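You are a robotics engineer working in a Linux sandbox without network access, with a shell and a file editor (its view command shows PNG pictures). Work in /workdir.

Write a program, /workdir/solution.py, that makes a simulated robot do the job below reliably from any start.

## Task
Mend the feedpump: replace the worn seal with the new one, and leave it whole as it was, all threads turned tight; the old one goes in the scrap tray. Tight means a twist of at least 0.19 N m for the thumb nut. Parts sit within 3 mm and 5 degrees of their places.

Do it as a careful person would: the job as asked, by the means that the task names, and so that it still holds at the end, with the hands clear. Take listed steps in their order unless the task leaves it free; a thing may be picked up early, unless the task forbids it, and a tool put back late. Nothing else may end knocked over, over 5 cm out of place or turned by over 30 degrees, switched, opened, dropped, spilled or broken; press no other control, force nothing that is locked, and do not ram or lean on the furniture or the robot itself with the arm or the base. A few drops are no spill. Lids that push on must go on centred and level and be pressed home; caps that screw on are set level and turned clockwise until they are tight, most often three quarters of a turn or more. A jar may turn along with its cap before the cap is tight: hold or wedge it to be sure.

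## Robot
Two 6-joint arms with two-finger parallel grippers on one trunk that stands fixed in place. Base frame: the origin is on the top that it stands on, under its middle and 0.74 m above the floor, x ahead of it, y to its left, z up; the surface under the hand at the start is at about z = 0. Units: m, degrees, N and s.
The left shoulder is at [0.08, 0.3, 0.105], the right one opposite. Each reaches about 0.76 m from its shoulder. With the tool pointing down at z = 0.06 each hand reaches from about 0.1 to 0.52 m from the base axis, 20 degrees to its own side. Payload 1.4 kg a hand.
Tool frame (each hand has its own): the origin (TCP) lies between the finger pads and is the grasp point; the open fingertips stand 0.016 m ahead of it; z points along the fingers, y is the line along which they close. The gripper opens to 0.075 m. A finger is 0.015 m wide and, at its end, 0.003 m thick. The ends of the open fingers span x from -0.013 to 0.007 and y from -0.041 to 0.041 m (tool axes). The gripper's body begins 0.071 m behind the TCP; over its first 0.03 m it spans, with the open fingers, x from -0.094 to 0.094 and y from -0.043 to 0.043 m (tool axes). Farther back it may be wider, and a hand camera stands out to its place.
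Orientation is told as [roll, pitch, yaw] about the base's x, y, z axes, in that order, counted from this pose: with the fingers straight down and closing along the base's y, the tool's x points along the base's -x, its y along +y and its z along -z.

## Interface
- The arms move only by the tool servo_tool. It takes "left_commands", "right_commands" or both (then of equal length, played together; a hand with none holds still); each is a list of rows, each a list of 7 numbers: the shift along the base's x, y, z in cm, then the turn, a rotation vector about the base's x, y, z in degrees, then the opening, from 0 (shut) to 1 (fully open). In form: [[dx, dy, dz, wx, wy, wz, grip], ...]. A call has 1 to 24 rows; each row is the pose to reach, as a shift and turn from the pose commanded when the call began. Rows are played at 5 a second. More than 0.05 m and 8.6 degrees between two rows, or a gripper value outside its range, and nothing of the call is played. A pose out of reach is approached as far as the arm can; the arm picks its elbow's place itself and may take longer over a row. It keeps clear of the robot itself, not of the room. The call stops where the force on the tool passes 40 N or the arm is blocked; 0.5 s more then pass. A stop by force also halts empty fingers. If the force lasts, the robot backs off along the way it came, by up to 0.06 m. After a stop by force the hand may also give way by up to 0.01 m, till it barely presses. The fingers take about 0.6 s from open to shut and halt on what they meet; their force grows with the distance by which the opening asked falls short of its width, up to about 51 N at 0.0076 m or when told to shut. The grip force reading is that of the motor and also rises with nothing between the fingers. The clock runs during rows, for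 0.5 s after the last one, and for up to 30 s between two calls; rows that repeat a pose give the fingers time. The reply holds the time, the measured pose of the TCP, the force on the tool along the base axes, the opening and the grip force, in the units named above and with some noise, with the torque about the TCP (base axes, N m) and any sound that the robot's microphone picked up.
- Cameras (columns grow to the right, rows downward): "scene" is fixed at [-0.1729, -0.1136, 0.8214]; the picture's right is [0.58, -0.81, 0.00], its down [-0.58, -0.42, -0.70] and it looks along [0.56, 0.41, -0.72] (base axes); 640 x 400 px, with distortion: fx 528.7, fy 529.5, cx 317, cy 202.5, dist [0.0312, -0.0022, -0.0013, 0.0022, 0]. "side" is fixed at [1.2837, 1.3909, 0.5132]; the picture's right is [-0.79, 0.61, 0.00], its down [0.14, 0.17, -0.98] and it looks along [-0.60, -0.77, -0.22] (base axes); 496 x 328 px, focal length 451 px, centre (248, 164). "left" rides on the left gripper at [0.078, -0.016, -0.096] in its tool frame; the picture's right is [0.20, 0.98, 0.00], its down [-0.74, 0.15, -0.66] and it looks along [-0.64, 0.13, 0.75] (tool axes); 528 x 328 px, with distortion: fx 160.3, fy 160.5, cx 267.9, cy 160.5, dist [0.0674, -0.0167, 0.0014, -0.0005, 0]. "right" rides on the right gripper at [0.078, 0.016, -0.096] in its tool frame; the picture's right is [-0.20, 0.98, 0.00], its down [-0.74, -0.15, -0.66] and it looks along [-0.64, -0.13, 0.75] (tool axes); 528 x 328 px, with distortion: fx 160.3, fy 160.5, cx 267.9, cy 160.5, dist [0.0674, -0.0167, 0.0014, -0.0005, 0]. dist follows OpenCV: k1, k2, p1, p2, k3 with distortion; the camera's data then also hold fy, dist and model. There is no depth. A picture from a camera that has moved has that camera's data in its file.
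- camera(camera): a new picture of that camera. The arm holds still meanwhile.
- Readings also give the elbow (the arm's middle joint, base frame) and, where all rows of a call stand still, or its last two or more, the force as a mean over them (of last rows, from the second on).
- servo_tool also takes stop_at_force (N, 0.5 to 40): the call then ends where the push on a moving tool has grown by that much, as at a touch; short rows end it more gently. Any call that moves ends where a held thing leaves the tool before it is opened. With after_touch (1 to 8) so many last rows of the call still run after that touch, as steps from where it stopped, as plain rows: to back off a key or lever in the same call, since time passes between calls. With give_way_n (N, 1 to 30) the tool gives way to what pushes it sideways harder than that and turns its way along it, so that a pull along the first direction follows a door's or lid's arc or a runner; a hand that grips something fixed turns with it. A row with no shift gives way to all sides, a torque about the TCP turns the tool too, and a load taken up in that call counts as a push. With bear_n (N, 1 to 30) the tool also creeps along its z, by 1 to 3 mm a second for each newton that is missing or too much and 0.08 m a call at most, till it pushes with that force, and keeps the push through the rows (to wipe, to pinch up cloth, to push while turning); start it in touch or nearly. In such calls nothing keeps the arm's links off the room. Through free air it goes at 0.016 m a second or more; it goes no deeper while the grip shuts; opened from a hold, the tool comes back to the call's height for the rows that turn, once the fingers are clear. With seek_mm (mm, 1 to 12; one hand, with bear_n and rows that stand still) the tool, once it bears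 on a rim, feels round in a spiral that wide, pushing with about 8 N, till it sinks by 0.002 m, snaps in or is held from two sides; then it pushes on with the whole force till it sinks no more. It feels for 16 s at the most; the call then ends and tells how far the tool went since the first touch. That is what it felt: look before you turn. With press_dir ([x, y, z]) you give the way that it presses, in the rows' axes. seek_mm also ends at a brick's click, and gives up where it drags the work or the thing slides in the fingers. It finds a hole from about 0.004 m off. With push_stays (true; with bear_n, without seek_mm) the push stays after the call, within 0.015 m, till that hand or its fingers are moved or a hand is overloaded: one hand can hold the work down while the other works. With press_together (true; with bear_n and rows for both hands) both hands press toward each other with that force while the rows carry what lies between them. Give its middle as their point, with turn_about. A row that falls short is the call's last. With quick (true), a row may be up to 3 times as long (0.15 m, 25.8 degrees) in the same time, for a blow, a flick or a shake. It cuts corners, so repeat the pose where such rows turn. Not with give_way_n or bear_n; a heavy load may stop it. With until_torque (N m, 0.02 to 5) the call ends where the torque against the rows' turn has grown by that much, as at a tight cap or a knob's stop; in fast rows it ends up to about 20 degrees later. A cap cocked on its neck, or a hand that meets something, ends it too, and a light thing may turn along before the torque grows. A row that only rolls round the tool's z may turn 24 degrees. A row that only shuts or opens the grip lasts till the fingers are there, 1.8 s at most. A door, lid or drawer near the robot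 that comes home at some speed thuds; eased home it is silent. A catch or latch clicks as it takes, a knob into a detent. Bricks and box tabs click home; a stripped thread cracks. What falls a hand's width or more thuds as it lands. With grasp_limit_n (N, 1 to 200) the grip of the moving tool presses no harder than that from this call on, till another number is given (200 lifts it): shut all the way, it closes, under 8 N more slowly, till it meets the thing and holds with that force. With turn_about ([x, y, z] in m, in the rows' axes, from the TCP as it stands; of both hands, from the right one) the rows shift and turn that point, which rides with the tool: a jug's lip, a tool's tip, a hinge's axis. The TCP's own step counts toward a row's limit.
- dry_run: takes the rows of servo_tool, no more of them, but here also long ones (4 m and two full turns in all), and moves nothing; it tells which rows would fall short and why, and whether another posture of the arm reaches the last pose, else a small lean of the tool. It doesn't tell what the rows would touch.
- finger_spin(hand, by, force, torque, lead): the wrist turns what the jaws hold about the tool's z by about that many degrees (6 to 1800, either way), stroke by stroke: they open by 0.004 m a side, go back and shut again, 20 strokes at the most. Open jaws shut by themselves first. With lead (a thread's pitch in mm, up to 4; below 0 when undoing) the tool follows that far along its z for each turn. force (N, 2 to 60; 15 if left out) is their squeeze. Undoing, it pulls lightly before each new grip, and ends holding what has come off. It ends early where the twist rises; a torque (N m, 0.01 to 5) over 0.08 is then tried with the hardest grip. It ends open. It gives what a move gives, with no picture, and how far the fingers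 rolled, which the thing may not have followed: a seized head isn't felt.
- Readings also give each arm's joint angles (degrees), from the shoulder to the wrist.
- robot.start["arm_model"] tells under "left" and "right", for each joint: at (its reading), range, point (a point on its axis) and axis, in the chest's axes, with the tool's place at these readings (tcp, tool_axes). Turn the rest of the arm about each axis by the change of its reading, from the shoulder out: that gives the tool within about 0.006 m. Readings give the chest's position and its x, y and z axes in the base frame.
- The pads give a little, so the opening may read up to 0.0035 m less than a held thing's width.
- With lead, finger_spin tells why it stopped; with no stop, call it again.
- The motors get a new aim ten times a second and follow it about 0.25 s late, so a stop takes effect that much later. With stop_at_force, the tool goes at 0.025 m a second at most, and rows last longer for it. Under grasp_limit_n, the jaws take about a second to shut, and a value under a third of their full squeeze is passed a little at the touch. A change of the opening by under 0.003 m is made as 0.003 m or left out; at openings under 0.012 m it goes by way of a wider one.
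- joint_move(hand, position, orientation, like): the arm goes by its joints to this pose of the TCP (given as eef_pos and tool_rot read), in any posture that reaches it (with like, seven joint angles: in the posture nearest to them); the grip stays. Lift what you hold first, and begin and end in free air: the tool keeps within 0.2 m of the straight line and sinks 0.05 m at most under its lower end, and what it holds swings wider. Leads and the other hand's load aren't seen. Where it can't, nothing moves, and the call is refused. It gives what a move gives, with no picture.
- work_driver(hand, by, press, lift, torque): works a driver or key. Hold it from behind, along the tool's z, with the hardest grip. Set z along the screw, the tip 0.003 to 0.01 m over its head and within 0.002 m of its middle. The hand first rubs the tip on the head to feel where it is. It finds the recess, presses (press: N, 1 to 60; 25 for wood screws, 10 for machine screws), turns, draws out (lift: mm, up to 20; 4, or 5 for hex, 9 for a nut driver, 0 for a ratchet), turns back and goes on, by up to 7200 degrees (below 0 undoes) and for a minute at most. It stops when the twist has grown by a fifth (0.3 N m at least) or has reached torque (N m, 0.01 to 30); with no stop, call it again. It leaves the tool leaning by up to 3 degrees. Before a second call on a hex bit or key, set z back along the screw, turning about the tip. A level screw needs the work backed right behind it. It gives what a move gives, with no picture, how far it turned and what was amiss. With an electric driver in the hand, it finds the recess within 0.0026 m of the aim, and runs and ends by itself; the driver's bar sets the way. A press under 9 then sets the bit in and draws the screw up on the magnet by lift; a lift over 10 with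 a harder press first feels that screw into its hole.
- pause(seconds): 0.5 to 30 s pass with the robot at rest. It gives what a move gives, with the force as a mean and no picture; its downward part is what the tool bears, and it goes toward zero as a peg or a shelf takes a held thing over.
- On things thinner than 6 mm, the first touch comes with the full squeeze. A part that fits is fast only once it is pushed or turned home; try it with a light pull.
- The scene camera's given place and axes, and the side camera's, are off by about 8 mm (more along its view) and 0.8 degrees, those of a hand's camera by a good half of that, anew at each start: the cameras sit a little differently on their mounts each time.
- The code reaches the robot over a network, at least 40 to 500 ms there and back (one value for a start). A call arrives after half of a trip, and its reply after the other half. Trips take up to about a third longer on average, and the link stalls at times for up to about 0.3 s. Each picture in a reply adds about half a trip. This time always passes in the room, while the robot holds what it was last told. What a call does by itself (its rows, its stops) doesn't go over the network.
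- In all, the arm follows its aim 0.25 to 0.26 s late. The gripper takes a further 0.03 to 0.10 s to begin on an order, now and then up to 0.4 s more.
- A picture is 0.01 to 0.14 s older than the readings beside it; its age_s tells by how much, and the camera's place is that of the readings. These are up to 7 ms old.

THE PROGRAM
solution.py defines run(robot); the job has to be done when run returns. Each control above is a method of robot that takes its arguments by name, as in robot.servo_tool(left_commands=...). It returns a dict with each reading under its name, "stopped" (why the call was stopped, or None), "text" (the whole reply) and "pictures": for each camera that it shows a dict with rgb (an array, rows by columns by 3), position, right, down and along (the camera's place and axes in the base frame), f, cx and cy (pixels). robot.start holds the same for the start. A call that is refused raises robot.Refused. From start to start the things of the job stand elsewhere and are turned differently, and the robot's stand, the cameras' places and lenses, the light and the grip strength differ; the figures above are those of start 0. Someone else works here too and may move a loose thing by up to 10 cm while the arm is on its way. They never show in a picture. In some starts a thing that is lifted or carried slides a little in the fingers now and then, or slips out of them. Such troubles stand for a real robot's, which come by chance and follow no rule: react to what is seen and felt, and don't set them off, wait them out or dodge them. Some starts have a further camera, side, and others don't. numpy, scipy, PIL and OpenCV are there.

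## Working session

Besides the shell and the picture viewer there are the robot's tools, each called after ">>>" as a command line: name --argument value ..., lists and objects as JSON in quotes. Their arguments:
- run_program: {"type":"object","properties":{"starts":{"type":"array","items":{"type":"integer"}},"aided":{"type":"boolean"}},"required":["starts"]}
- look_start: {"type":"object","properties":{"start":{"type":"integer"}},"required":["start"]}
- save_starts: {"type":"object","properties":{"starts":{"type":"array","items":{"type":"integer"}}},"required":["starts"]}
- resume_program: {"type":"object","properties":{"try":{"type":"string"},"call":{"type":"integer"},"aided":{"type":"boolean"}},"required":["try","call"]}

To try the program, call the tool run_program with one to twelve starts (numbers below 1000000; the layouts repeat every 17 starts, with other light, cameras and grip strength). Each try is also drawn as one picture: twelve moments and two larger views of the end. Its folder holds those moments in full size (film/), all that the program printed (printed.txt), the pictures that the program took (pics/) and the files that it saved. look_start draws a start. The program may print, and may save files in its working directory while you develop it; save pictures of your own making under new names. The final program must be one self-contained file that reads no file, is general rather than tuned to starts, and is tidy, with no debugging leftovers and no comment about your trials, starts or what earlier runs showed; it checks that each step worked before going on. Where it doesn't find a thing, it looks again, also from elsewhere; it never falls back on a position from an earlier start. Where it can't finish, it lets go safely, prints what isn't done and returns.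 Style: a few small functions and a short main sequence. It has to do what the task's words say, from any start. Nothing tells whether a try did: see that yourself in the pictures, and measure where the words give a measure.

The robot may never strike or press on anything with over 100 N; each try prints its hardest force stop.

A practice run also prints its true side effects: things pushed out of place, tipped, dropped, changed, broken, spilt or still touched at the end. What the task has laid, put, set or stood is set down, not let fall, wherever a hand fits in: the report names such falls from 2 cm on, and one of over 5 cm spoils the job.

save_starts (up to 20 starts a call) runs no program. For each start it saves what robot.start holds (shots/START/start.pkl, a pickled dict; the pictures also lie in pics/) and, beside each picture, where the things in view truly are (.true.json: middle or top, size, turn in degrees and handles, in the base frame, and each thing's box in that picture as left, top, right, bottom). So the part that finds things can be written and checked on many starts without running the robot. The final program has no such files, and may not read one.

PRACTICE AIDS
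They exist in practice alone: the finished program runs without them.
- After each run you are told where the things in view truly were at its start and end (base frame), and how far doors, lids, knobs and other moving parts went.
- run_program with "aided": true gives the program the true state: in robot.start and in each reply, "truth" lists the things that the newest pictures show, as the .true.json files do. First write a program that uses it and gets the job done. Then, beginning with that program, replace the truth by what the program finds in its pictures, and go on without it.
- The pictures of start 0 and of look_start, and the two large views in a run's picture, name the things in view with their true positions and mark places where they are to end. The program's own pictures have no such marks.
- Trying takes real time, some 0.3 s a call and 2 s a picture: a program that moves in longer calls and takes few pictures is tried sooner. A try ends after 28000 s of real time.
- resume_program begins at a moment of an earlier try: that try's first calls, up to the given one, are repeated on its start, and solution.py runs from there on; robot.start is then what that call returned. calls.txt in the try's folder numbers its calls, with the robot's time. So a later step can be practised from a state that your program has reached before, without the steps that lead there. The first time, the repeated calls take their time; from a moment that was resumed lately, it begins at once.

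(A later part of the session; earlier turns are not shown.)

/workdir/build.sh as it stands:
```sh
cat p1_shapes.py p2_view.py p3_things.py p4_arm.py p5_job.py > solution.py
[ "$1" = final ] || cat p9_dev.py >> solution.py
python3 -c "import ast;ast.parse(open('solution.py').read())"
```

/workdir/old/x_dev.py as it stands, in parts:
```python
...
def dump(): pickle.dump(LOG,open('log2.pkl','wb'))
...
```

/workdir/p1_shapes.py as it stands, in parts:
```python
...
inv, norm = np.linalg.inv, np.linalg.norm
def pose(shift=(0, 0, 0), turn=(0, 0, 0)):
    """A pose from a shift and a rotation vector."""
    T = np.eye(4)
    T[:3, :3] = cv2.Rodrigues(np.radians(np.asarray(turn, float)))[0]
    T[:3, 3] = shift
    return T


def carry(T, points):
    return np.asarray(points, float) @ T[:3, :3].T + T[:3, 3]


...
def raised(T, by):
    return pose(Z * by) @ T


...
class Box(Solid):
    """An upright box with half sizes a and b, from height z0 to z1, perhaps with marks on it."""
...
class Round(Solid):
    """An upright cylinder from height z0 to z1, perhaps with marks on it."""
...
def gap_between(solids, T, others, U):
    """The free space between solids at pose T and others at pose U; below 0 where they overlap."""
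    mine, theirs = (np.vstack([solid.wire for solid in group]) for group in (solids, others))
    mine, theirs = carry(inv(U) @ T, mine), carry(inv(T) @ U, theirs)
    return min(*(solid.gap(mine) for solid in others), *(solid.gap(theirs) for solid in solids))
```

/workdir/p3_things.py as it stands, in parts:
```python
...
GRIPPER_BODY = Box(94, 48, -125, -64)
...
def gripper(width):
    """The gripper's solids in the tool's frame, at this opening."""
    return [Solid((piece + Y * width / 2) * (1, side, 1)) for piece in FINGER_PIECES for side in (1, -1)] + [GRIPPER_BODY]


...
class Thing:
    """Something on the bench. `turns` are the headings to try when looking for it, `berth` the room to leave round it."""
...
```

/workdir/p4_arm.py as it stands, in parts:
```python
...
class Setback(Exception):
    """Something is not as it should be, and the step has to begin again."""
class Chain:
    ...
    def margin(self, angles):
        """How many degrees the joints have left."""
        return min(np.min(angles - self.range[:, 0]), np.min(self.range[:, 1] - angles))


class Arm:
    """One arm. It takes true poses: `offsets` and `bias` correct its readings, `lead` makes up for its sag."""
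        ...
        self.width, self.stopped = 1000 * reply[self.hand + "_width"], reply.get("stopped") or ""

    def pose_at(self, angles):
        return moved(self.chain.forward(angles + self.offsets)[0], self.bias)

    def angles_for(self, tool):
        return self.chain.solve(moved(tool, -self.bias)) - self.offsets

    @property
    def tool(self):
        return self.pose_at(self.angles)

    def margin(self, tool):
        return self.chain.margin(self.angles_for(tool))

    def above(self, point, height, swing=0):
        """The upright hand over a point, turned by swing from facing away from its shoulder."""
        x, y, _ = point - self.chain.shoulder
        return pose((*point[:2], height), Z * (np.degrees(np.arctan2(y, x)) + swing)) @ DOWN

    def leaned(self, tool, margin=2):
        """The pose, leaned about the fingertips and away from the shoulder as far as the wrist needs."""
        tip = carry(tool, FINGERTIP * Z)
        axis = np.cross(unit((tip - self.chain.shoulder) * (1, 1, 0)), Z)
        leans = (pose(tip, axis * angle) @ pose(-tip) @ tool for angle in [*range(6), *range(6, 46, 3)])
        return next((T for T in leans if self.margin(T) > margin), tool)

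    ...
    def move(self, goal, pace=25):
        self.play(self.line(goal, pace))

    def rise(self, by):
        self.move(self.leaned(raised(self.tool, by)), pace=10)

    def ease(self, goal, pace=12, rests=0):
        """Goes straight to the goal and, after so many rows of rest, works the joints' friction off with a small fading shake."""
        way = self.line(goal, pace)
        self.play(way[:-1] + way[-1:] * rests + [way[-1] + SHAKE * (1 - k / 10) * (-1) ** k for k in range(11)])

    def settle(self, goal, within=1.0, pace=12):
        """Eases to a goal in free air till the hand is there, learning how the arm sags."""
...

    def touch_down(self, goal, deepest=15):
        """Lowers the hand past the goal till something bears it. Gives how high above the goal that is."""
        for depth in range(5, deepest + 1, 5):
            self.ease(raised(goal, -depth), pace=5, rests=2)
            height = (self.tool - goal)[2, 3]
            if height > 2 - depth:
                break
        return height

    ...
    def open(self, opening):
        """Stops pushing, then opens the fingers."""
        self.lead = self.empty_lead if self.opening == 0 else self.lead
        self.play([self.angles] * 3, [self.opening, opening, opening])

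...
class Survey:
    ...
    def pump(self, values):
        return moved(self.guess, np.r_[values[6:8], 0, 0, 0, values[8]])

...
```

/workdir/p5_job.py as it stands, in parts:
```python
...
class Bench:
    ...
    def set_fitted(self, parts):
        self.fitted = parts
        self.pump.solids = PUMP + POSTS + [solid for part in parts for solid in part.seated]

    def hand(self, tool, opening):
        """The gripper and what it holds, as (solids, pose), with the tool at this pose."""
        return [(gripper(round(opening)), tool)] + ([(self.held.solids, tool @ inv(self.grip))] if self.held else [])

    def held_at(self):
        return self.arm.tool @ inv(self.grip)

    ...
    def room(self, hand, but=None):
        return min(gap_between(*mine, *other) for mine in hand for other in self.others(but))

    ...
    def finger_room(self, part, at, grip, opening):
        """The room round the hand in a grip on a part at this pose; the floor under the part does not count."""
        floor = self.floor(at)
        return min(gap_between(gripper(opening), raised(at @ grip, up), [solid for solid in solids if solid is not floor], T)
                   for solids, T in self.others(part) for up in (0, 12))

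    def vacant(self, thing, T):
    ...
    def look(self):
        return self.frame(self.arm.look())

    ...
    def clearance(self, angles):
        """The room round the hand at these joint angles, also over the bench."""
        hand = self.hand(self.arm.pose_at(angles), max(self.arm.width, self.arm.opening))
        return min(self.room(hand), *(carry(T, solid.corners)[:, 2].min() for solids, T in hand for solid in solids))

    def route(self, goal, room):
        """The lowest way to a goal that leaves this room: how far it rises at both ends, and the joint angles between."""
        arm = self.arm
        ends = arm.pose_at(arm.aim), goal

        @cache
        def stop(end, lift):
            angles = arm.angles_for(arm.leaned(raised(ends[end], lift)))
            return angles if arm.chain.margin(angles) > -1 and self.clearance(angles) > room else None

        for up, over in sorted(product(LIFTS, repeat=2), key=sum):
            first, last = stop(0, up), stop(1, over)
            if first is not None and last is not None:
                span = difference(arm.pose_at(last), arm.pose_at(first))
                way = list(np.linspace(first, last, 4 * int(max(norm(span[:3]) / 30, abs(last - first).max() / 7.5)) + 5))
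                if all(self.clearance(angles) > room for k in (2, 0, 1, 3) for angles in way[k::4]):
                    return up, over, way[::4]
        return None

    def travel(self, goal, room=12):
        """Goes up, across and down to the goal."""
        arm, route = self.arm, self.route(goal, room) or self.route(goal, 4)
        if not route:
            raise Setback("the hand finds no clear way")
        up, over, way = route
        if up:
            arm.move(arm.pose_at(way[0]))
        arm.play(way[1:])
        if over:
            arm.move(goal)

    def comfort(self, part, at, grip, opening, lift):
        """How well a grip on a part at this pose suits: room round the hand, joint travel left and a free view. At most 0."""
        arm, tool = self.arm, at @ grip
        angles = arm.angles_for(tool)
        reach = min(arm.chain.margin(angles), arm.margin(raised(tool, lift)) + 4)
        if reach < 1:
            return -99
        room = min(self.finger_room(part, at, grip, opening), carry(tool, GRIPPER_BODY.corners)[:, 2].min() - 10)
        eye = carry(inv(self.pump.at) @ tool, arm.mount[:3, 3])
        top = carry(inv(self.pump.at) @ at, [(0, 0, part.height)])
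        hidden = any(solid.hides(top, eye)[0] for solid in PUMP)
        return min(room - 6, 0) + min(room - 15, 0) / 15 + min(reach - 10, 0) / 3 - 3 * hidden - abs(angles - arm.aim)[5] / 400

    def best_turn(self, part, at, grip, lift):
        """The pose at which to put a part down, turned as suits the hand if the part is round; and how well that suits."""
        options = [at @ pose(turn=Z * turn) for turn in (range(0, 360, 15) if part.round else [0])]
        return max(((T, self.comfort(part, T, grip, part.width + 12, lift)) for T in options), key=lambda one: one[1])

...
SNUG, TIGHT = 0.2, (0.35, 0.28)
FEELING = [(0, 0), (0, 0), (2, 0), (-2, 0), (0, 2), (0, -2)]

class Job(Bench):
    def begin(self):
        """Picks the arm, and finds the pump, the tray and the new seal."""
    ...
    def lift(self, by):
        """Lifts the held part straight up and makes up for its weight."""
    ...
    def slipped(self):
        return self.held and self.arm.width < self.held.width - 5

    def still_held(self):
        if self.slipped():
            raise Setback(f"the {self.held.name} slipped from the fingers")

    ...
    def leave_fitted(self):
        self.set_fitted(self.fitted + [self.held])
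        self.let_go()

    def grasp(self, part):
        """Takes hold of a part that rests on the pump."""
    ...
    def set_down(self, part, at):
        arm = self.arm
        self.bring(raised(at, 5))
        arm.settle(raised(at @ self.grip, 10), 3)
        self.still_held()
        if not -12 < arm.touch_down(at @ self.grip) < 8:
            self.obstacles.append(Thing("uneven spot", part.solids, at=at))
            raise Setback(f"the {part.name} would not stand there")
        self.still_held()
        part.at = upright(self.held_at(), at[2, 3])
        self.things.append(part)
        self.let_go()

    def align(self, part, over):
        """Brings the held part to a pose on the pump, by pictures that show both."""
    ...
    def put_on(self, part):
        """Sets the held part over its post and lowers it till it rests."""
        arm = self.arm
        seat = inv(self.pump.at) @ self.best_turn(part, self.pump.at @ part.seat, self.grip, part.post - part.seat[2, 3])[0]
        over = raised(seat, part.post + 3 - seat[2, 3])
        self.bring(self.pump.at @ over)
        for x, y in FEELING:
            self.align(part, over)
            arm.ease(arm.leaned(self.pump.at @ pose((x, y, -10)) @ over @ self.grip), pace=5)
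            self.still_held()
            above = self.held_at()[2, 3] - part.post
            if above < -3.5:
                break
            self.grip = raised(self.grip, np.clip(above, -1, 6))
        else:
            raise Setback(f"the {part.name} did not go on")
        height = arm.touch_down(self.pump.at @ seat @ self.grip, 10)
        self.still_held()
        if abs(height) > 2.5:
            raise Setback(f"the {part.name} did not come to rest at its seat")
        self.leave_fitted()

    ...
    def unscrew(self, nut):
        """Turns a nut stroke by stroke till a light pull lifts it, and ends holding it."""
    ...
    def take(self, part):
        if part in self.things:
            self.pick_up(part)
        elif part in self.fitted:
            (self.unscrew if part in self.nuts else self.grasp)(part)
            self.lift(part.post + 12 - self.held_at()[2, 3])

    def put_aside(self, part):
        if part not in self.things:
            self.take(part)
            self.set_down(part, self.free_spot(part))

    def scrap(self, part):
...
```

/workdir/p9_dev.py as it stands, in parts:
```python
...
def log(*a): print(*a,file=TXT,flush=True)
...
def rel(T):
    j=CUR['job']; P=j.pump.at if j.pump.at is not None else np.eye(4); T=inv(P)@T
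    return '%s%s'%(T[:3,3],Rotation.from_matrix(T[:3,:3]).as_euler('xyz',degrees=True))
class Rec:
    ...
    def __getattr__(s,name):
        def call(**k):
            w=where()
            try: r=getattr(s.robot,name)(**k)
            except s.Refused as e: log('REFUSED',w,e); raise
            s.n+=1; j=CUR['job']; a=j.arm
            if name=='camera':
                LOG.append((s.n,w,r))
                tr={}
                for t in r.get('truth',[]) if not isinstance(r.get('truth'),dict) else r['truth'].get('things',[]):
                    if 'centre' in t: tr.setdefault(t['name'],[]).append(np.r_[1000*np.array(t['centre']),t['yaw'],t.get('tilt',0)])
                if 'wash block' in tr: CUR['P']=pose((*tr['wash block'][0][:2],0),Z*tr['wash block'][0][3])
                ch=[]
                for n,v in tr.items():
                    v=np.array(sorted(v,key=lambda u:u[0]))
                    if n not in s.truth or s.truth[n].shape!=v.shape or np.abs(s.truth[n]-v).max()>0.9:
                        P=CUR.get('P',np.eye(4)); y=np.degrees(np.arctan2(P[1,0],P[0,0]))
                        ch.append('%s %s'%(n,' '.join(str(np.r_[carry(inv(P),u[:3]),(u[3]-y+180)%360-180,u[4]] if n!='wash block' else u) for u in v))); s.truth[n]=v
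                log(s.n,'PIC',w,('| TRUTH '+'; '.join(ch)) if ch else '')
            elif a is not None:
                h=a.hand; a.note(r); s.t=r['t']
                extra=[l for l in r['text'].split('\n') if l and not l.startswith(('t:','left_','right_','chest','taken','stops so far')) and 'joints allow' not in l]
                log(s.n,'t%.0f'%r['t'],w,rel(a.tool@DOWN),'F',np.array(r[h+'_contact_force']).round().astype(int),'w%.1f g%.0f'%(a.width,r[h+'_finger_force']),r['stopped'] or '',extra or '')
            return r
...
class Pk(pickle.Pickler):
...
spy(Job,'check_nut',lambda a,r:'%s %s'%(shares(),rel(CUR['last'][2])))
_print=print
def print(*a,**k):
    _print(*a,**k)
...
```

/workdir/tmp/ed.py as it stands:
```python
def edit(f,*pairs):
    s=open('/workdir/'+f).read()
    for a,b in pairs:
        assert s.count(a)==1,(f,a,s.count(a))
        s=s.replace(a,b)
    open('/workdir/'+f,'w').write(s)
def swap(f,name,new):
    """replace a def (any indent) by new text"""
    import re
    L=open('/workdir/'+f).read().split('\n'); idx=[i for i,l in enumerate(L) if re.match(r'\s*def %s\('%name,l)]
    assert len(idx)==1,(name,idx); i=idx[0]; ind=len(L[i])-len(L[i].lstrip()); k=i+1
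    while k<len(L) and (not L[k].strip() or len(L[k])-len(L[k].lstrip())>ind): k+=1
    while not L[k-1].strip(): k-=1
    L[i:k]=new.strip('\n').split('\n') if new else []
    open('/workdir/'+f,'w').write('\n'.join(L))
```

```bash
cd /workdir/tmp && cat > e32.py <<'E'
from ed import *
edit('p5_job.py',
("""        room = min(self.finger_room(part, at, grip, opening), carry(tool, GRIPPER_BODY.corners)[:, 2].min() - 10)
""","""        room = min(self.finger_room(part, at, grip, opening), carry(tool, GRIPPER_BODY.corners)[:, 2].min() - 10)
"""),
("""        return min(gap_between(gripper(opening), raised(at @ grip, up), [solid for solid in solids if solid is not floor], T)
                   for solids, T in self.others(part) for up in (0, 12))
""","""        return min(gap_between(gripper(width), raised(at @ grip, up), [solid for solid in solids if solid is not floor], T)
                   for solids, T in self.others(part) for width, up in [(opening, 0), (opening, 12), (min(opening, part.width), 0)])
"""),
("""        if not -12 < arm.touch_down(at @ self.grip) < 8:""","""        if abs(arm.touch_down(at @ self.grip)) > 12:"""))
edit('p9_dev.py',
("_print=print\n","""_play,_hold=Arm.play,Job.hold
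def play(s,way,openings=None,**o):
    j=CUR['job']; d=CUR.get('drop')
    if d and j.held and s.opening==0 and not openings:
        k=next((k for k,a in enumerate(way) if norm(s.pose_at(a)[:3,3]-d[1])>d[0]),None)
        if k is not None:
            CUR['drop']=None; rest=(way+way[-1:]*2)[k:k+3]; log('INJECT',j.held.name,'%.0f'%d[0],rel(s.pose_at(way[k])@inv(j.grip)))
            _play(s,way[:k]+rest,[0]*k+[j.held.width+3]*3); _play(s,[s.aim]*2,[0,0])
            s.sent,s.aim,s.lead,s.empty_lead=s.read,s.angles,np.zeros(6),np.zeros(6)
            raise Setback('the held thing left the tool (injected)')
    return _play(s,way,openings,**o)
def hold(j,part,at):
    _hold(j,part,at)
    if CUR.get('next_drop'): CUR['drop']=(CUR.pop('next_drop'),j.arm.tool[:3,3])
Arm.play,Job.hold=play,hold
_print=print
"""),
("""                if 'wash block' in tr: CUR['P']""","""                CUR.setdefault('seen',{}).update(tr); CUR['now']=tr
                if 'wash block' in tr: CUR['P']"""))
E
python3 e32.py; cat > x2.py <<'E'
def experiment(j):
    j.begin(); arm=j.arm; rng=np.random.default_rng(int(abs(arm.offsets[1])*1e4))
    nut=j.nuts[0]; j.take(nut)
    try:
        for trial in range(12):
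            seat=inv(j.pump.at)@j.best_turn(nut,j.pump.at@nut.seat,j.grip,9)[0]; over=raised(seat,nut.post+3-seat[2,3])
            if trial%6==0: j.align(nut,over)
            if trial%3==0: a=rng.uniform(0,6.3); x,y=2.4*np.cos(a),2.4*np.sin(a)
            G=lambda d,u=0,v=0:arm.leaned(j.pump.at@pose((x+u,y+v,-d))@over@j.grip)
            arm.settle(G(0),1.2)
            s='RST'[(trial+trial//3)%3]
            arm.ease(G(10),pace=5); h0=j.held_at()[2,3]-nut.post<-3.5
            if not h0:
                r={'R':4,'S':6,'T':8}[s]
                arm.play([arm.angles_for(G(9,r*min(1,k/8+.3,(24-k)/4)*np.cos(k*.7),r*min(1,k/8+.3,(24-k)/4)*np.sin(k*.7))) for k in range(24)])
                arm.ease(G(10))
            h=j.held_at(); log('TRIAL',s,'%d %d'%(h0,h[2,3]-nut.post<-3.5),np.round([x,y],1),rel(h))
            if j.slipped(): return
            arm.ease(arm.leaned(raised(arm.tool,nut.post+12-h[2,3])),pace=5)
    except Setback as e: log('RUB ABORT',e)
    j.put_on(nut); n=0
    for part in (*j.nuts,j.bar,j.head,j.collar,j.worn_seal):
        loose=part is nut
        for tries in range(3):
            if part in j.nuts and not loose:
                j.unscrew(part); arm.touch_down(j.pump.at@part.seat@j.grip,5); j.leave_fitted(); loose=True
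            CUR['next_drop']=rng.uniform(30,105) if tries<2 else None
            try:
                j.grasp(part); j.lift(part.post+12-j.held_at()[2,3])
                j.scrap(part) if part is j.worn_seal else j.put_aside(part)
                CUR['drop']=None; break
            except Setback as e: log('SETBACK',e)
            if not j.slipped(): return
            last=j.held_at(); j.held=None; arm.open(75); arm.rise(max(10,200-arm.tool[2,3]))
            j.obstacles.append(Thing('maybe',[Box(45,30,0,part.post+part.height+8)],at=j.pump.at))
            mid=j.pump.at[:3,3]; got=None; n0=j.robot.n
            def truth():
                c=CUR['now'].get(part.name,[])
                others=[o.at[:3,3] if o in j.things else carry(j.pump.at,o.home[:3,3]) for o in j.nuts if o is not part and part in j.nuts]
                c=[u for u in c if all(norm(u[:2]-o[:2])>7 for o in others)]
                return c[0] if c else None
            def see(point,swing,hs):
                tools=(arm.leaned(arm.above(point,h,swing)) for h in hs)
                T=next((T for T in tools if arm.margin(T)>1 and j.room(j.hand(T,75))>12),None)
                if T is None or not j.route(T,8): return None
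                j.travel(T,8); j.look(); return truth()
            for swing in (0,90,-90):
                t=see(mid,swing,(170,185,200,215)); got=t if t is not None else got
            for p in [carry(j.pump.at,(0,-110,0)),carry(j.pump.at,(-120,0,0)),carry(j.pump.at,(120,0,0))]:
                if got is not None: break
                got=see(p,0,(120,160,200))
            if got is not None and got[2]<60:
                for swing in (0,90,-90): see(got[:3],swing,(100,130,160,190))
            j.obstacles.pop(); n+=1
            with open('drop%d.pkl'%n,'wb') as f: Pk(f).dump((j,j.robot.n,0))
            if got is None: log('DROP',n,part.name,'lost',n0,j.robot.n); return
            q=carry(inv(j.pump.at),got[:3]); log('DROP',n,part.name,'hand',carry(inv(j.pump.at),last[:3,3]),'->',q,'tilt',got[4],'calls',n0,j.robot.n)
            if norm(q[:2]-part.seat[:2,3])<4 and got[4]<6 and abs(q[2]-part.height/2-part.seat[2,3])<3:
                j.set_fitted(j.fitted+[part]); continue
            if q[2]>60 and part is not j.worn_seal:
                if part is nut and q[0]>15: j.obstacles.append(Thing('x',[Round(14,-7,9)],at=pose(got[:3]))); j.put_aside(j.nuts[1])
                return
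            part.at=pose((*got[:2],0),Z*got[3]); j.things.append(part); break
experiment(job)
E
cd ..; echo '{"code":"/workdir/tmp/x2.py"}' > dev.json; sh build.sh
```

```text
(no output)
```

>>> run_program --starts '[0,1,2,3,4,6,8,9,10,12,14,15]' --aided true

```text
start 0: the program ran to its end; ended at 474 s after 140 calls; force stops 0; side effects: none; picture: runs/023_start0/film.png
truly, at the start (base frame, m): wash block middle [0.392, 0.272, 0.054], turned -135.0 degrees; new seal middle [0.455, 0.177, 0.005], turned 20.0 degrees; pump head middle [0.392, 0.272, 0.082], turned -135.0 degrees; clamp bar middle [0.392, 0.272, 0.107], turned -135.0 degrees; thumb nut middle [0.412, 0.292, 0.117], turned -135.0 degrees; thumb nut middle [0.373, 0.252, 0.117], turned -135.0 degrees; pmp scrap top [0.251, 0.131, 0.004], turned -135.0 degrees; scrap tray middle [0.251, 0.131, 0.013], turned -135.0 degrees; leaflet middle [0.572, -0.001, 0.133], turned -152.0 degrees
truly, at the end (base frame, m): wash block middle [0.392, 0.272, 0.054], turned -135.0 degrees; new seal middle [0.455, 0.177, 0.005], turned 20.0 degrees; pump head middle [0.392, 0.272, 0.082], turned -135.0 degrees; clamp bar middle [0.392, 0.272, 0.107], turned -135.0 degrees; thumb nut middle [0.412, 0.292, 0.117], turned -135.0 degrees; thumb nut middle [0.239, 0.245, 0.007], turned 102.0 degrees; pmp scrap top [0.251, 0.131, 0.004], turned -135.0 degrees; scrap tray middle [0.251, 0.131, 0.013], turned -135.0 degrees; leaflet middle [0.572, -0.001, 0.133], turned -152.0 degrees

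start 1: the program ran to its end; ended at 685 s after 222 calls; force stops 0; side effects: none; picture: runs/023_start1/film.png
truly, at the start (base frame, m): wash block middle [0.322, 0.202, 0.054], turned -135.0 degrees; new seal middle [0.398, 0.379, 0.005], turned -47.0 degrees; pump head middle [0.322, 0.202, 0.082], turned -135.0 degrees; clamp bar middle [0.322, 0.202, 0.107], turned -135.0 degrees; thumb nut middle [0.342, 0.221, 0.117], turned -135.0 degrees; thumb nut middle [0.302, 0.182, 0.117], turned -135.0 degrees; pmp scrap top [0.18, 0.06, 0.004], turned -135.0 degrees; scrap tray middle [0.18, 0.06, 0.013], turned -135.0 degrees; leaflet middle [0.526, -0.042, 0.133], turned -144.0 degrees
truly, at the end (base frame, m): wash block middle [0.322, 0.202, 0.054], turned -135.0 degrees; new seal middle [0.398, 0.379, 0.005], turned -47.0 degrees; pump head middle [0.322, 0.202, 0.082], turned -135.0 degrees; clamp bar middle [0.322, 0.202, 0.107], turned -135.0 degrees; thumb nut middle [0.277, 0.258, 0.007], turned -141.0 degrees; thumb nut middle [0.214, 0.154, 0.013], turned 93.0 degrees; pmp scrap top [0.18, 0.06, 0.004], turned -135.0 degrees; scrap tray middle [0.18, 0.06, 0.013], turned -135.0 degrees; leaflet middle [0.526, -0.042, 0.133], turned -144.0 degrees

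start 2: the program ran to its end; ended at 472 s after 151 calls; force stops 0; side effects: none; picture: runs/023_start2/film.png
truly, at the start (base frame, m): wash block middle [0.322, 0.202, 0.054], turned -135.0 degrees; new seal middle [0.343, 0.349, 0.005], turned 82.0 degrees; pump head middle [0.322, 0.202, 0.082], turned -135.0 degrees; clamp bar middle [0.322, 0.202, 0.107], turned -135.0 degrees; thumb nut middle [0.342, 0.221, 0.117], turned -135.0 degrees; thumb nut middle [0.302, 0.182, 0.117], turned -135.0 degrees; pmp scrap top [0.18, 0.06, 0.004], turned -135.0 degrees; scrap tray middle [0.18, 0.06, 0.013], turned -135.0 degrees; leaflet middle [0.591, -0.003, 0.133], turned -122.0 degrees
truly, at the end (base frame, m): wash block middle [0.322, 0.202, 0.054], turned -135.0 degrees; new seal middle [0.343, 0.349, 0.005], turned 82.0 degrees; pump head middle [0.322, 0.202, 0.082], turned -135.0 degrees; clamp bar middle [0.322, 0.202, 0.107], turned -135.0 degrees; thumb nut middle [0.342, 0.221, 0.117], turned -135.0 degrees; thumb nut middle [0.266, 0.254, 0.007], turned -139.0 degrees; pmp scrap top [0.18, 0.06, 0.004], turned -135.0 degrees; scrap tray middle [0.18, 0.06, 0.013], turned -135.0 degrees; leaflet middle [0.591, -0.003, 0.133], turned -122.0 degrees

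start 3: the program ran to its end; ended at 470 s after 153 calls; force stops 0; side effects: none; picture: runs/023_start3/film.png
truly, at the start (base frame, m): wash block middle [0.357, 0.237, 0.054], turned -135.0 degrees; new seal middle [0.437, 0.362, 0.005], turned 142.0 degrees; pump head middle [0.357, 0.237, 0.082], turned -135.0 degrees; clamp bar middle [0.357, 0.237, 0.107], turned -135.0 degrees; thumb nut middle [0.377, 0.257, 0.117], turned -135.0 degrees; thumb nut middle [0.337, 0.217, 0.117], turned -135.0 degrees; pmp scrap top [0.216, 0.095, 0.004], turned -135.0 degrees; leaflet middle [0.595, 0.077, 0.133], turned -146.0 degrees; scrap tray middle [0.216, 0.095, 0.013], turned -135.0 degrees
truly, at the end (base frame, m): wash block middle [0.357, 0.237, 0.054], turned -135.0 degrees; new seal middle [0.437, 0.362, 0.005], turned 142.0 degrees; pump head middle [0.357, 0.237, 0.082], turned -135.0 degrees; clamp bar middle [0.357, 0.237, 0.107], turned -135.0 degrees; thumb nut middle [0.377, 0.257, 0.117], turned -135.0 degrees; thumb nut middle [0.2, 0.286, 0.007], turned -47.0 degrees; pmp scrap top [0.216, 0.095, 0.004], turned -135.0 degrees; scrap tray middle [0.216, 0.095, 0.013], turned -135.0 degrees; leaflet middle [0.595, 0.077, 0.133], turned -146.0 degrees

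start 4: the program ran to its end; ended at 433 s after 136 calls; force stops 0; side effects: none; picture: runs/023_start4/film.png
truly, at the start (base frame, m): wash block middle [0.322, 0.202, 0.054], turned -135.0 degrees; new seal middle [0.478, 0.231, 0.005], turned 175.0 degrees; pump head middle [0.322, 0.202, 0.082], turned -135.0 degrees; clamp bar middle [0.322, 0.202, 0.107], turned -135.0 degrees; thumb nut middle [0.342, 0.221, 0.117], turned -135.0 degrees; thumb nut middle [0.302, 0.182, 0.117], turned -135.0 degrees; pmp scrap top [0.18, 0.06, 0.004], turned -135.0 degrees; leaflet middle [0.532, -0.002, 0.133], turned -138.0 degrees; scrap tray middle [0.18, 0.06, 0.013], turned -135.0 degrees
truly, at the end (base frame, m): wash block middle [0.322, 0.202, 0.054], turned -135.0 degrees; new seal middle [0.478, 0.231, 0.005], turned 175.0 degrees; pump head middle [0.322, 0.202, 0.082], turned -135.0 degrees; clamp bar middle [0.322, 0.202, 0.107], turned -135.0 degrees; thumb nut middle [0.342, 0.221, 0.117], turned -135.0 degrees; thumb nut middle [0.154, 0.302, 0.007], turned -177.0 degrees; pmp scrap top [0.18, 0.06, 0.004], turned -135.0 degrees; scrap tray middle [0.18, 0.06, 0.013], turned -135.0 degrees; leaflet middle [0.532, -0.002, 0.133], turned -138.0 degrees

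start 6: the program ran to its end; ended at 474 s after 147 calls; force stops 0; side effects: none; picture: runs/023_start6/film.png
truly, at the start (base frame, m): wash block middle [0.392, 0.272, 0.054], turned -135.0 degrees; new seal middle [0.29, 0.298, 0.005], turned 59.0 degrees; pump head middle [0.392, 0.272, 0.082], turned -135.0 degrees; clamp bar middle [0.392, 0.272, 0.107], turned -135.0 degrees; thumb nut middle [0.412, 0.292, 0.117], turned -135.0 degrees; thumb nut middle [0.373, 0.252, 0.117], turned -135.0 degrees; pmp scrap top [0.251, 0.131, 0.004], turned -135.0 degrees; scrap tray middle [0.251, 0.131, 0.013], turned -135.0 degrees; leaflet middle [0.71, 0.053, 0.133], turned -132.0 degrees
truly, at the end (base frame, m): wash block middle [0.392, 0.272, 0.054], turned -135.0 degrees; new seal middle [0.29, 0.298, 0.005], turned 59.0 degrees; pump head middle [0.392, 0.272, 0.082], turned -135.0 degrees; clamp bar middle [0.392, 0.272, 0.107], turned -135.0 degrees; thumb nut middle [0.412, 0.292, 0.117], turned -135.0 degrees; thumb nut middle [0.36, 0.313, 0.015], turned -91.0 degrees; pmp scrap top [0.251, 0.131, 0.004], turned -135.0 degrees; scrap tray middle [0.251, 0.131, 0.013], turned -135.0 degrees; leaflet middle [0.71, 0.053, 0.133], turned -132.0 degrees

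start 8: the program ran to its end; ended at 747 s after 247 calls; force stops 0; side effects: none; picture: runs/023_start8/film.png
truly, at the start (base frame, m): wash block middle [0.357, 0.308, 0.054], turned -135.0 degrees; new seal middle [0.314, 0.423, 0.005], turned -97.0 degrees; pump head middle [0.357, 0.308, 0.082], turned -135.0 degrees; clamp bar middle [0.357, 0.308, 0.107], turned -135.0 degrees; thumb nut middle [0.377, 0.327, 0.117], turned -135.0 degrees; thumb nut middle [0.337, 0.288, 0.117], turned -135.0 degrees; pmp scrap top [0.216, 0.166, 0.004], turned -135.0 degrees; scrap tray middle [0.216, 0.166, 0.013], turned -135.0 degrees; leaflet middle [0.504, 0.001, 0.133], turned -127.0 degrees
truly, at the end (base frame, m): wash block middle [0.357, 0.308, 0.054], turned -135.0 degrees; new seal middle [0.314, 0.423, 0.005], turned -97.0 degrees; pump head middle [0.357, 0.307, 0.082], turned -135.0 degrees; clamp bar middle [0.435, 0.412, 0.005], turned 59.0 degrees; thumb nut middle [0.29, 0.345, 0.007], turned -79.0 degrees; thumb nut middle [0.167, 0.439, 0.007], turned -129.0 degrees; pmp scrap top [0.216, 0.166, 0.004], turned -135.0 degrees; scrap tray middle [0.216, 0.166, 0.013], turned -135.0 degrees; leaflet middle [0.504, 0.001, 0.133], turned -127.0 degrees

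start 9: the program ran to its end; ended at 440 s after 134 calls; force stops 0; side effects: none; picture: runs/023_start9/film.png
truly, at the start (base frame, m): wash block middle [0.322, 0.202, 0.054], turned -135.0 degrees; new seal middle [0.485, 0.246, 0.005], turned -46.0 degrees; pump head middle [0.322, 0.202, 0.082], turned -135.0 degrees; clamp bar middle [0.322, 0.202, 0.107], turned -135.0 degrees; thumb nut middle [0.342, 0.221, 0.117], turned -135.0 degrees; thumb nut middle [0.302, 0.182, 0.117], turned -135.0 degrees; pmp scrap top [0.18, 0.06, 0.004], turned -135.0 degrees; scrap tray middle [0.18, 0.06, 0.013], turned -135.0 degrees; leaflet middle [0.552, -0.043, 0.133], turned -145.0 degrees
truly, at the end (base frame, m): wash block middle [0.322, 0.202, 0.054], turned -135.0 degrees; new seal middle [0.485, 0.246, 0.005], turned -46.0 degrees; pump head middle [0.322, 0.202, 0.082], turned -135.0 degrees; clamp bar middle [0.322, 0.202, 0.107], turned -135.0 degrees; thumb nut middle [0.342, 0.221, 0.117], turned -135.0 degrees; thumb nut middle [0.291, 0.038, 0.007], turned 142.0 degrees; pmp scrap top [0.18, 0.06, 0.004], turned -135.0 degrees; scrap tray middle [0.18, 0.06, 0.013], turned -135.0 degrees; leaflet middle [0.552, -0.043, 0.133], turned -145.0 degrees

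start 10: the program ran to its end; ended at 443 s after 145 calls; force stops 0; side effects: pmp nut on the floor; picture: runs/023_start10/film.png
truly, at the start (base frame, m): wash block middle [0.322, 0.343, 0.054], turned -135.0 degrees; new seal middle [0.251, 0.38, 0.005], turned -42.0 degrees; pump head middle [0.322, 0.343, 0.082], turned -135.0 degrees; clamp bar middle [0.322, 0.343, 0.106], turned -135.0 degrees; thumb nut middle [0.342, 0.363, 0.117], turned -135.0 degrees; thumb nut middle [0.302, 0.323, 0.117], turned -135.0 degrees; pmp scrap top [0.18, 0.202, 0.004], turned -135.0 degrees; leaflet middle [0.44, 0.111, 0.133], turned -116.0 degrees; scrap tray middle [0.18, 0.202, 0.013], turned -135.0 degrees
truly, at the end (base frame, m): wash block middle [0.322, 0.343, 0.054], turned -135.0 degrees; new seal middle [0.251, 0.38, 0.005], turned -42.0 degrees; pump head middle [0.322, 0.343, 0.082], turned -135.0 degrees; clamp bar middle [0.322, 0.343, 0.107], turned -135.0 degrees; thumb nut middle [0.342, 0.363, 0.117], turned -135.0 degrees; thumb nut middle [-2.493, -2.616, -0.727], turned -123.0 degrees; pmp scrap top [0.18, 0.202, 0.004], turned -135.0 degrees; scrap tray middle [0.18, 0.202, 0.013], turned -135.0 degrees; leaflet middle [0.44, 0.111, 0.133], turned -116.0 degrees

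start 12: the program ran to its end; ended at 450 s after 137 calls; force stops 0; side effects: none; picture: runs/023_start12/film.png
truly, at the start (base frame, m): wash block middle [0.357, 0.237, 0.054], turned -135.0 degrees; new seal middle [0.338, 0.457, 0.005], turned 29.0 degrees; pump head middle [0.357, 0.237, 0.082], turned -135.0 degrees; clamp bar middle [0.357, 0.237, 0.107], turned -135.0 degrees; thumb nut middle [0.377, 0.257, 0.117], turned -135.0 degrees; thumb nut middle [0.337, 0.217, 0.117], turned -135.0 degrees; pmp scrap top [0.216, 0.095, 0.004], turned -135.0 degrees; scrap tray middle [0.216, 0.095, 0.013], turned -135.0 degrees; leaflet middle [0.69, 0.022, 0.133], turned -134.0 degrees
truly, at the end (base frame, m): wash block middle [0.357, 0.237, 0.054], turned -135.0 degrees; new seal middle [0.338, 0.457, 0.005], turned 29.0 degrees; pump head middle [0.357, 0.237, 0.082], turned -135.0 degrees; clamp bar middle [0.357, 0.237, 0.107], turned -135.0 degrees; thumb nut middle [0.377, 0.257, 0.117], turned -135.0 degrees; thumb nut middle [0.299, 0.29, 0.007], turned -69.0 degrees; pmp scrap top [0.216, 0.095, 0.004], turned -135.0 degrees; scrap tray middle [0.216, 0.095, 0.013], turned -135.0 degrees; leaflet middle [0.69, 0.022, 0.133], turned -134.0 degrees

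start 14: the program ran to its end; ended at 480 s after 152 calls; force stops 0; side effects: none; picture: runs/023_start14/film.png
truly, at the start (base frame, m): wash block middle [0.286, 0.166, 0.054], turned -135.0 degrees; new seal middle [0.475, 0.177, 0.005], turned 85.0 degrees; pump head middle [0.286, 0.166, 0.082], turned -135.0 degrees; clamp bar middle [0.286, 0.166, 0.107], turned -135.0 degrees; thumb nut middle [0.306, 0.186, 0.117], turned -135.0 degrees; thumb nut middle [0.267, 0.146, 0.117], turned -135.0 degrees; pmp scrap top [0.145, 0.025, 0.004], turned -135.0 degrees; scrap tray middle [0.145, 0.025, 0.013], turned -135.0 degrees; leaflet middle [0.628, -0.026, 0.133], turned -134.0 degrees
truly, at the end (base frame, m): wash block middle [0.286, 0.166, 0.054], turned -135.0 degrees; new seal middle [0.475, 0.177, 0.005], turned 85.0 degrees; pump head middle [0.286, 0.166, 0.082], turned -135.0 degrees; clamp bar middle [0.286, 0.166, 0.107], turned -135.0 degrees; thumb nut middle [0.306, 0.186, 0.117], turned -135.0 degrees; thumb nut middle [0.267, 0.146, 0.123], turned -172.0 degrees; pmp scrap top [0.145, 0.025, 0.004], turned -135.0 degrees; scrap tray middle [0.145, 0.025, 0.013], turned -135.0 degrees; leaflet middle [0.628, -0.026, 0.133], turned -134.0 degrees

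start 15: the program ran to its end; ended at 244 s after 72 calls; force stops 0; side effects: pmp nut is still touched; picture: runs/023_start15/film.png
truly, at the start (base frame, m): wash block middle [0.235, -0.08, 0.054], turned -90.0 degrees; new seal middle [0.222, 0.154, 0.005], turned -41.0 degrees; pump head middle [0.235, -0.08, 0.082], turned -90.0 degrees; clamp bar middle [0.235, -0.08, 0.107], turned -90.0 degrees; thumb nut middle [0.235, -0.052, 0.117], turned -90.0 degrees; thumb nut middle [0.235, -0.108, 0.117], turned -90.0 degrees; pmp scrap top [0.235, -0.28, 0.004], turned -90.0 degrees; scrap tray middle [0.235, -0.28, 0.013], turned -90.0 degrees; leaflet middle [0.564, -0.105, 0.133], turned -80.0 degrees
truly, at the end (base frame, m): wash block middle [0.235, -0.08, 0.054], turned -90.0 degrees; new seal middle [0.222, 0.154, 0.005], turned -41.0 degrees; pump head middle [0.235, -0.08, 0.082], turned -90.0 degrees; clamp bar middle [0.235, -0.08, 0.107], turned -90.0 degrees; thumb nut middle [0.235, -0.052, 0.117], turned -90.0 degrees; thumb nut middle [0.235, -0.108, 0.124], turned -42.0 degrees; pmp scrap top [0.235, -0.28, 0.004], turned -90.0 degrees; scrap tray middle [0.235, -0.28, 0.013], turned -90.0 degrees; leaflet middle [0.564, -0.105, 0.133], turned -80.0 degrees
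EXC Setback("something is in the hand's way")
```

```bash
cd /workdir; cat runs/023_start*/log.txt | grep TRIAL | awk '{print $2,$3,$4}' | sort | uniq -c; for d in runs/023_start*; do echo "-- $d"; grep -E "INJECT|DROP|SETBACK|ABORT" $d/log.txt | sed 's/   */ /g' | grep -v "injected" | cut -c1-140; done
```

```text
     26 R 0 0
      6 R 0 1
     13 R 1 1
     17 S 0 0
     15 S 0 1
     13 S 1 1
     11 T 0 0
     26 T 0 1
      8 T 1 1
-- runs/023_start0
INJECT thumb nut 74 [ 6.9 -78.9 89.7][-2. 1.1 78.7]
DROP 1 thumb nut hand [ 3.1 -91.4 73.5] -> [-15.8 -6.4 117. ] tilt 0.0 calls 134 140
-- runs/023_start1
INJECT thumb nut 59 [ 3.5 -58.4 105.3][-0. -0. 9.]
DROP 1 thumb nut hand [ -0.4 -98.6 64.5] -> [113.3 -39.9 13. ] tilt 90.0 calls 136 151
INJECT thumb nut 69 [ -5.9 -82.8 82.7][ 0.4 0.3 -0. ]
DROP 2 thumb nut hand [ 0.7 -100. 64.3] -> [ -5. -67.9 7. ] tilt 0.0 calls 192 205
INJECT clamp bar 34 [ -0. 0.5 138. ][0. 0. 0.]
DROP 3 clamp bar hand [ -0.5 1.4 139. ] -> [ 3.4 3.5 107. ] tilt 0.0 calls 216 222
-- runs/023_start10
INJECT thumb nut 73 [-26.6 -51.3 118.2][ 1.2 0.1 65.5]
DROP 1 thumb nut hand [-40.3 -68.5 99.7] -> [-44.4 13.8 117. ] tilt 0.0 calls 139 145
-- runs/023_start12
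INJECT thumb nut 93 [ 5.5 -83.5 82.3][ 0. -0. 100.8]
DROP 1 thumb nut hand [ 6.5 -90.4 68.9] -> [-34.6 11.3 117. ] tilt 0.0 calls 131 137
-- runs/023_start14
INJECT thumb nut 31 [ 28. 0.7 158. ][1. 0.2 0. ]
DROP 1 thumb nut hand [ 28.7 2.2 153.1] -> [-28.8 8.2 117. ] tilt 0.0 calls 146 152
-- runs/023_start15
RUB ABORT something is in the hand's way
-- runs/023_start2
INJECT thumb nut 105 [ 0. -100. 65.][ 0. 0. 15.]
DROP 1 thumb nut hand [ -1. -99.3 66.8] -> [-29.1 12.3 117. ] tilt 0.0 calls 145 151
-- runs/023_start3
INJECT thumb nut 46 [ 10.1 -49.4 117.7][ 0.1 0.1 46.9]
DROP 1 thumb nut hand [ 8.6 -64.4 106.3] -> [-34.9 8.1 117. ] tilt 0.0 calls 147 153
-- runs/023_start4
INJECT thumb nut 45 [ 5. -57.8 105.4][-0. -0. 9.]
DROP 1 thumb nut hand [ 0.9 -100.4 66.1] -> [-35.1 9.8 117. ] tilt 0.0 calls 130 136
-- runs/023_start6
INJECT thumb nut 71 [-10.9 -60.9 105.7][ 0.2 0.1 65.6]
DROP 1 thumb nut hand [-16.3 -72.8 98.9] -> [-36.2 2.9 117. ] tilt 0.0 calls 141 147
-- runs/023_start8
INJECT thumb nut 80 [ 31.9 -71.8 76.1][-2. 1. 69.9]
DROP 1 thumb nut hand [ 36. -82.7 53. ] -> [ 46.3 -229.1 7. ] tilt 0.0 calls 132 147
INJECT thumb nut 102 [ 25.2 -83.8 67.8][-2. 1.3 80.7]
DROP 2 thumb nut hand [ 35.5 -92.9 47.3] -> [ 26.2 -75.6 7. ] tilt 0.0 calls 185 199
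INJECT clamp bar 93 [-92.9 -31.7 139. ][-0. -0.4 0. ]
DROP 3 clamp bar hand [-135.7 -61.6 130.3] -> [-123.5 -20.1 5. ] tilt 0.0 calls 213 227
INJECT pump head 73 [ 0. -0.2 138. ][0. 0. 0.]
DROP 4 pump head hand [ -0.1 -0.8 134.7] -> [ 5.9 -1.3 82. ] tilt 0.0 calls 240 247
-- runs/023_start9
INJECT thumb nut 47 [ 27.9 1.5 173. ][2.8 1. 0. ]
DROP 1 thumb nut hand [ 28.4 3.5 169.3] -> [-37.5 19.7 117. ] tilt 0.0 calls 128 134
```

```bash
cd /workdir/tmp && cat > e33.py <<'E'
from ed import *
edit('p5_job.py',
("""int(max(norm(span[:3]) / 30, abs(last - first).max() / 7.5))""","""int(max(norm(span[:3]) / self.pace, abs(last - first).max() / 7.5))"""),
("""        if up:
            arm.move(arm.pose_at(way[0]))
        arm.play(way[1:])
        if over:
            arm.move(goal)
""","""        if up:
            arm.move(arm.pose_at(way[0]), self.pace)
        arm.play(way[1:])
        if over:
            arm.move(goal, self.pace)
"""),
("""    def held_at(self):
""","""    @property
    def pace(self):
        return 10 if self.held else 30

    def held_at(self):
"""),
("""                way = list(np.linspace(first, last, 4 * int(max(norm(span[:3]) / self.pace, abs(last - first).max() / 7.5)) + 5))
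                if all(self.clearance(angles) > room for k in (2, 0, 1, 3) for angles in way[k::4]):
                    return up, over, way[::4]
""","""                checks = np.linspace(first, last, int(max(norm(span[:3]) / 7, abs(last - first).max() / 2)) + 2)
                if all(self.clearance(angles) > room for k in (2, 0, 1, 3) for angles in checks[k::4]):
                    return up, over, list(np.linspace(first, last, int(max(norm(span[:3]) / self.pace, abs(last - first).max() / 7.5)) + 2))
"""),
("""        for x, y in FEELING:
            self.align(part, over)
            arm.ease(arm.leaned(self.pump.at @ pose((x, y, -10)) @ over @ self.grip), pace=5)
            self.still_held()
""","""        for x, y in FEELING:
            self.align(part, pose((x, y, 0)) @ over)
            down = arm.leaned(self.pump.at @ pose((x, y, -10)) @ over @ self.grip)
            arm.ease(down, pace=5)
            if self.held_at()[2, 3] > part.post - 3.5:
                arm.rub(down)
            self.still_held()
"""),
("FEELING = [(0, 0), (0, 0), (2, 0), (-2, 0), (0, 2), (0, -2)]","FEELING = [(0, 0), (0, 0), (1.5, 0), (-1.5, 0), (0, 1.5), (0, -1.5)]"))
edit('p4_arm.py',
("""    def touch_down(self""","""    def rub(self, goal, radius=8):
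        \"\"\"Circles round a goal that lies beyond what the hand touches, so that a hole finds its post.\"\"\"
        ks = np.arange(24)
        radii = radius * np.minimum(1, np.minimum(0.3 + ks / 8, (24 - ks) / 4))
        self.play([self.angles_for(pose((r * np.cos(0.7 * k), r * np.sin(0.7 * k), 1)) @ goal) for k, r in zip(ks, radii)])
        self.ease(goal)

    def touch_down(self"""))
s=open('x2.py').read()
a=s.index("    nut=j.nuts[0]; j.take(nut)"); b=s.index("    for part in (*j.nuts")
s=s[:a]+"    n=0\n"+s[b:]
s=s.replace("loose=part is nut","loose=False")
s=s.replace("c=CUR['now'].get(part.name,[])","c=[np.r_[carry(j.pump.at@inv(CUR['P']),u[:3]),u[3:]] for u in CUR['now'].get(part.name,[])]")
s=s.replace("if norm(u[:2]-o[:2])>7","if norm(u[:2]-o[:2])>9").replace("norm(u[:2]-o[:2])>7","norm(u[:2]-o[:2])>9")
s=s.replace("""                if part is nut and q[0]>15: j.obstacles.append(Thing('x',[Round(14,-7,9)],at=pose(got[:3]))); j.put_aside(j.nuts[1])
""","")
s=s.replace("""log('DROP',n,part.name,'lost',n0,j.robot.n); return""","""log('DROP',n,part.name,'lost',n0,j.robot.n); break""")
s=s.replace("if got is not None and got[2]<60:","if got is not None and got[2]<100:")
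open('x2.py','w').write(s)
E
python3 e33.py; cat x2.py | head -20; cd ..; sh build.sh; grep -h "TRUTH.*thumb nut" runs/023_start{0,2,3,4,6,9,12}/log.txt | grep -v "align\|unscrew\|begin" | cut -c1-200 | grep -v "grasp"
```

```text
def experiment(j):
    j.begin(); arm=j.arm; rng=np.random.default_rng(int(abs(arm.offsets[1])*1e4))
    n=0
    for part in (*j.nuts,j.bar,j.head,j.collar,j.worn_seal):
        loose=False
        for tries in range(3):
            if part in j.nuts and not loose:
                j.unscrew(part); arm.touch_down(j.pump.at@part.seat@j.grip,5); j.leave_fitted(); loose=True
            CUR['next_drop']=rng.uniform(30,105) if tries<2 else None
            try:
                j.grasp(part); j.lift(part.post+12-j.held_at()[2,3])
                j.scrap(part) if part is j.worn_seal else j.put_aside(part)
                CUR['drop']=None; break
            except Setback as e: log('SETBACK',e)
            if not j.slipped(): return
            last=j.held_at(); j.held=None; arm.open(75); arm.rise(max(10,200-arm.tool[2,3]))
            j.obstacles.append(Thing('maybe',[Box(45,30,0,part.post+part.height+8)],at=j.pump.at))
            mid=j.pump.at[:3,3]; got=None; n0=j.robot.n
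            def truth():
                c=[np.r_[carry(j.pump.at@inv(CUR['P']),u[:3]),u[3:]] for u in CUR['now'].get(part.name,[])]
136 PIC <module>/experiment/see/look/look | TRUTH thumb nut [ 127.3  -89.1    7.  -123.   180. ] [-28.3  -0.  117.    0.    0. ]
147 PIC <module>/experiment/see/look/look | TRUTH thumb nut [  2.8 -76.4   7.   -4.    0. ] [-27.6   0.7 117.    0.    0. ]
149 PIC <module>/experiment/see/look/look | TRUTH thumb nut [  76.4 -145.7    7.    88.     0. ] [-28.3  -0.  117.    0.    0. ]
132 PIC <module>/experiment/see/look/look | TRUTH thumb nut [  48.1 -189.5    7.   -42.   180. ] [-27.6   0.7 117.    0.    0. ]
143 PIC <module>/experiment/see/look/look | TRUTH thumb nut [ -6.4 -51.6  15.   44.    0. ] [-28.3  -0.  117.    0.    0. ]
130 PIC <module>/experiment/see/look/look | TRUTH thumb nut [137.9  94.    7.  -83.    0. ] [-27.6   0.7 117.    0.    0. ]
133 PIC <module>/experiment/see/look/look | TRUTH thumb nut [  3.5 -78.5   7.   66.    0. ] [-28.3  -0.  117.    0.    0. ]
```

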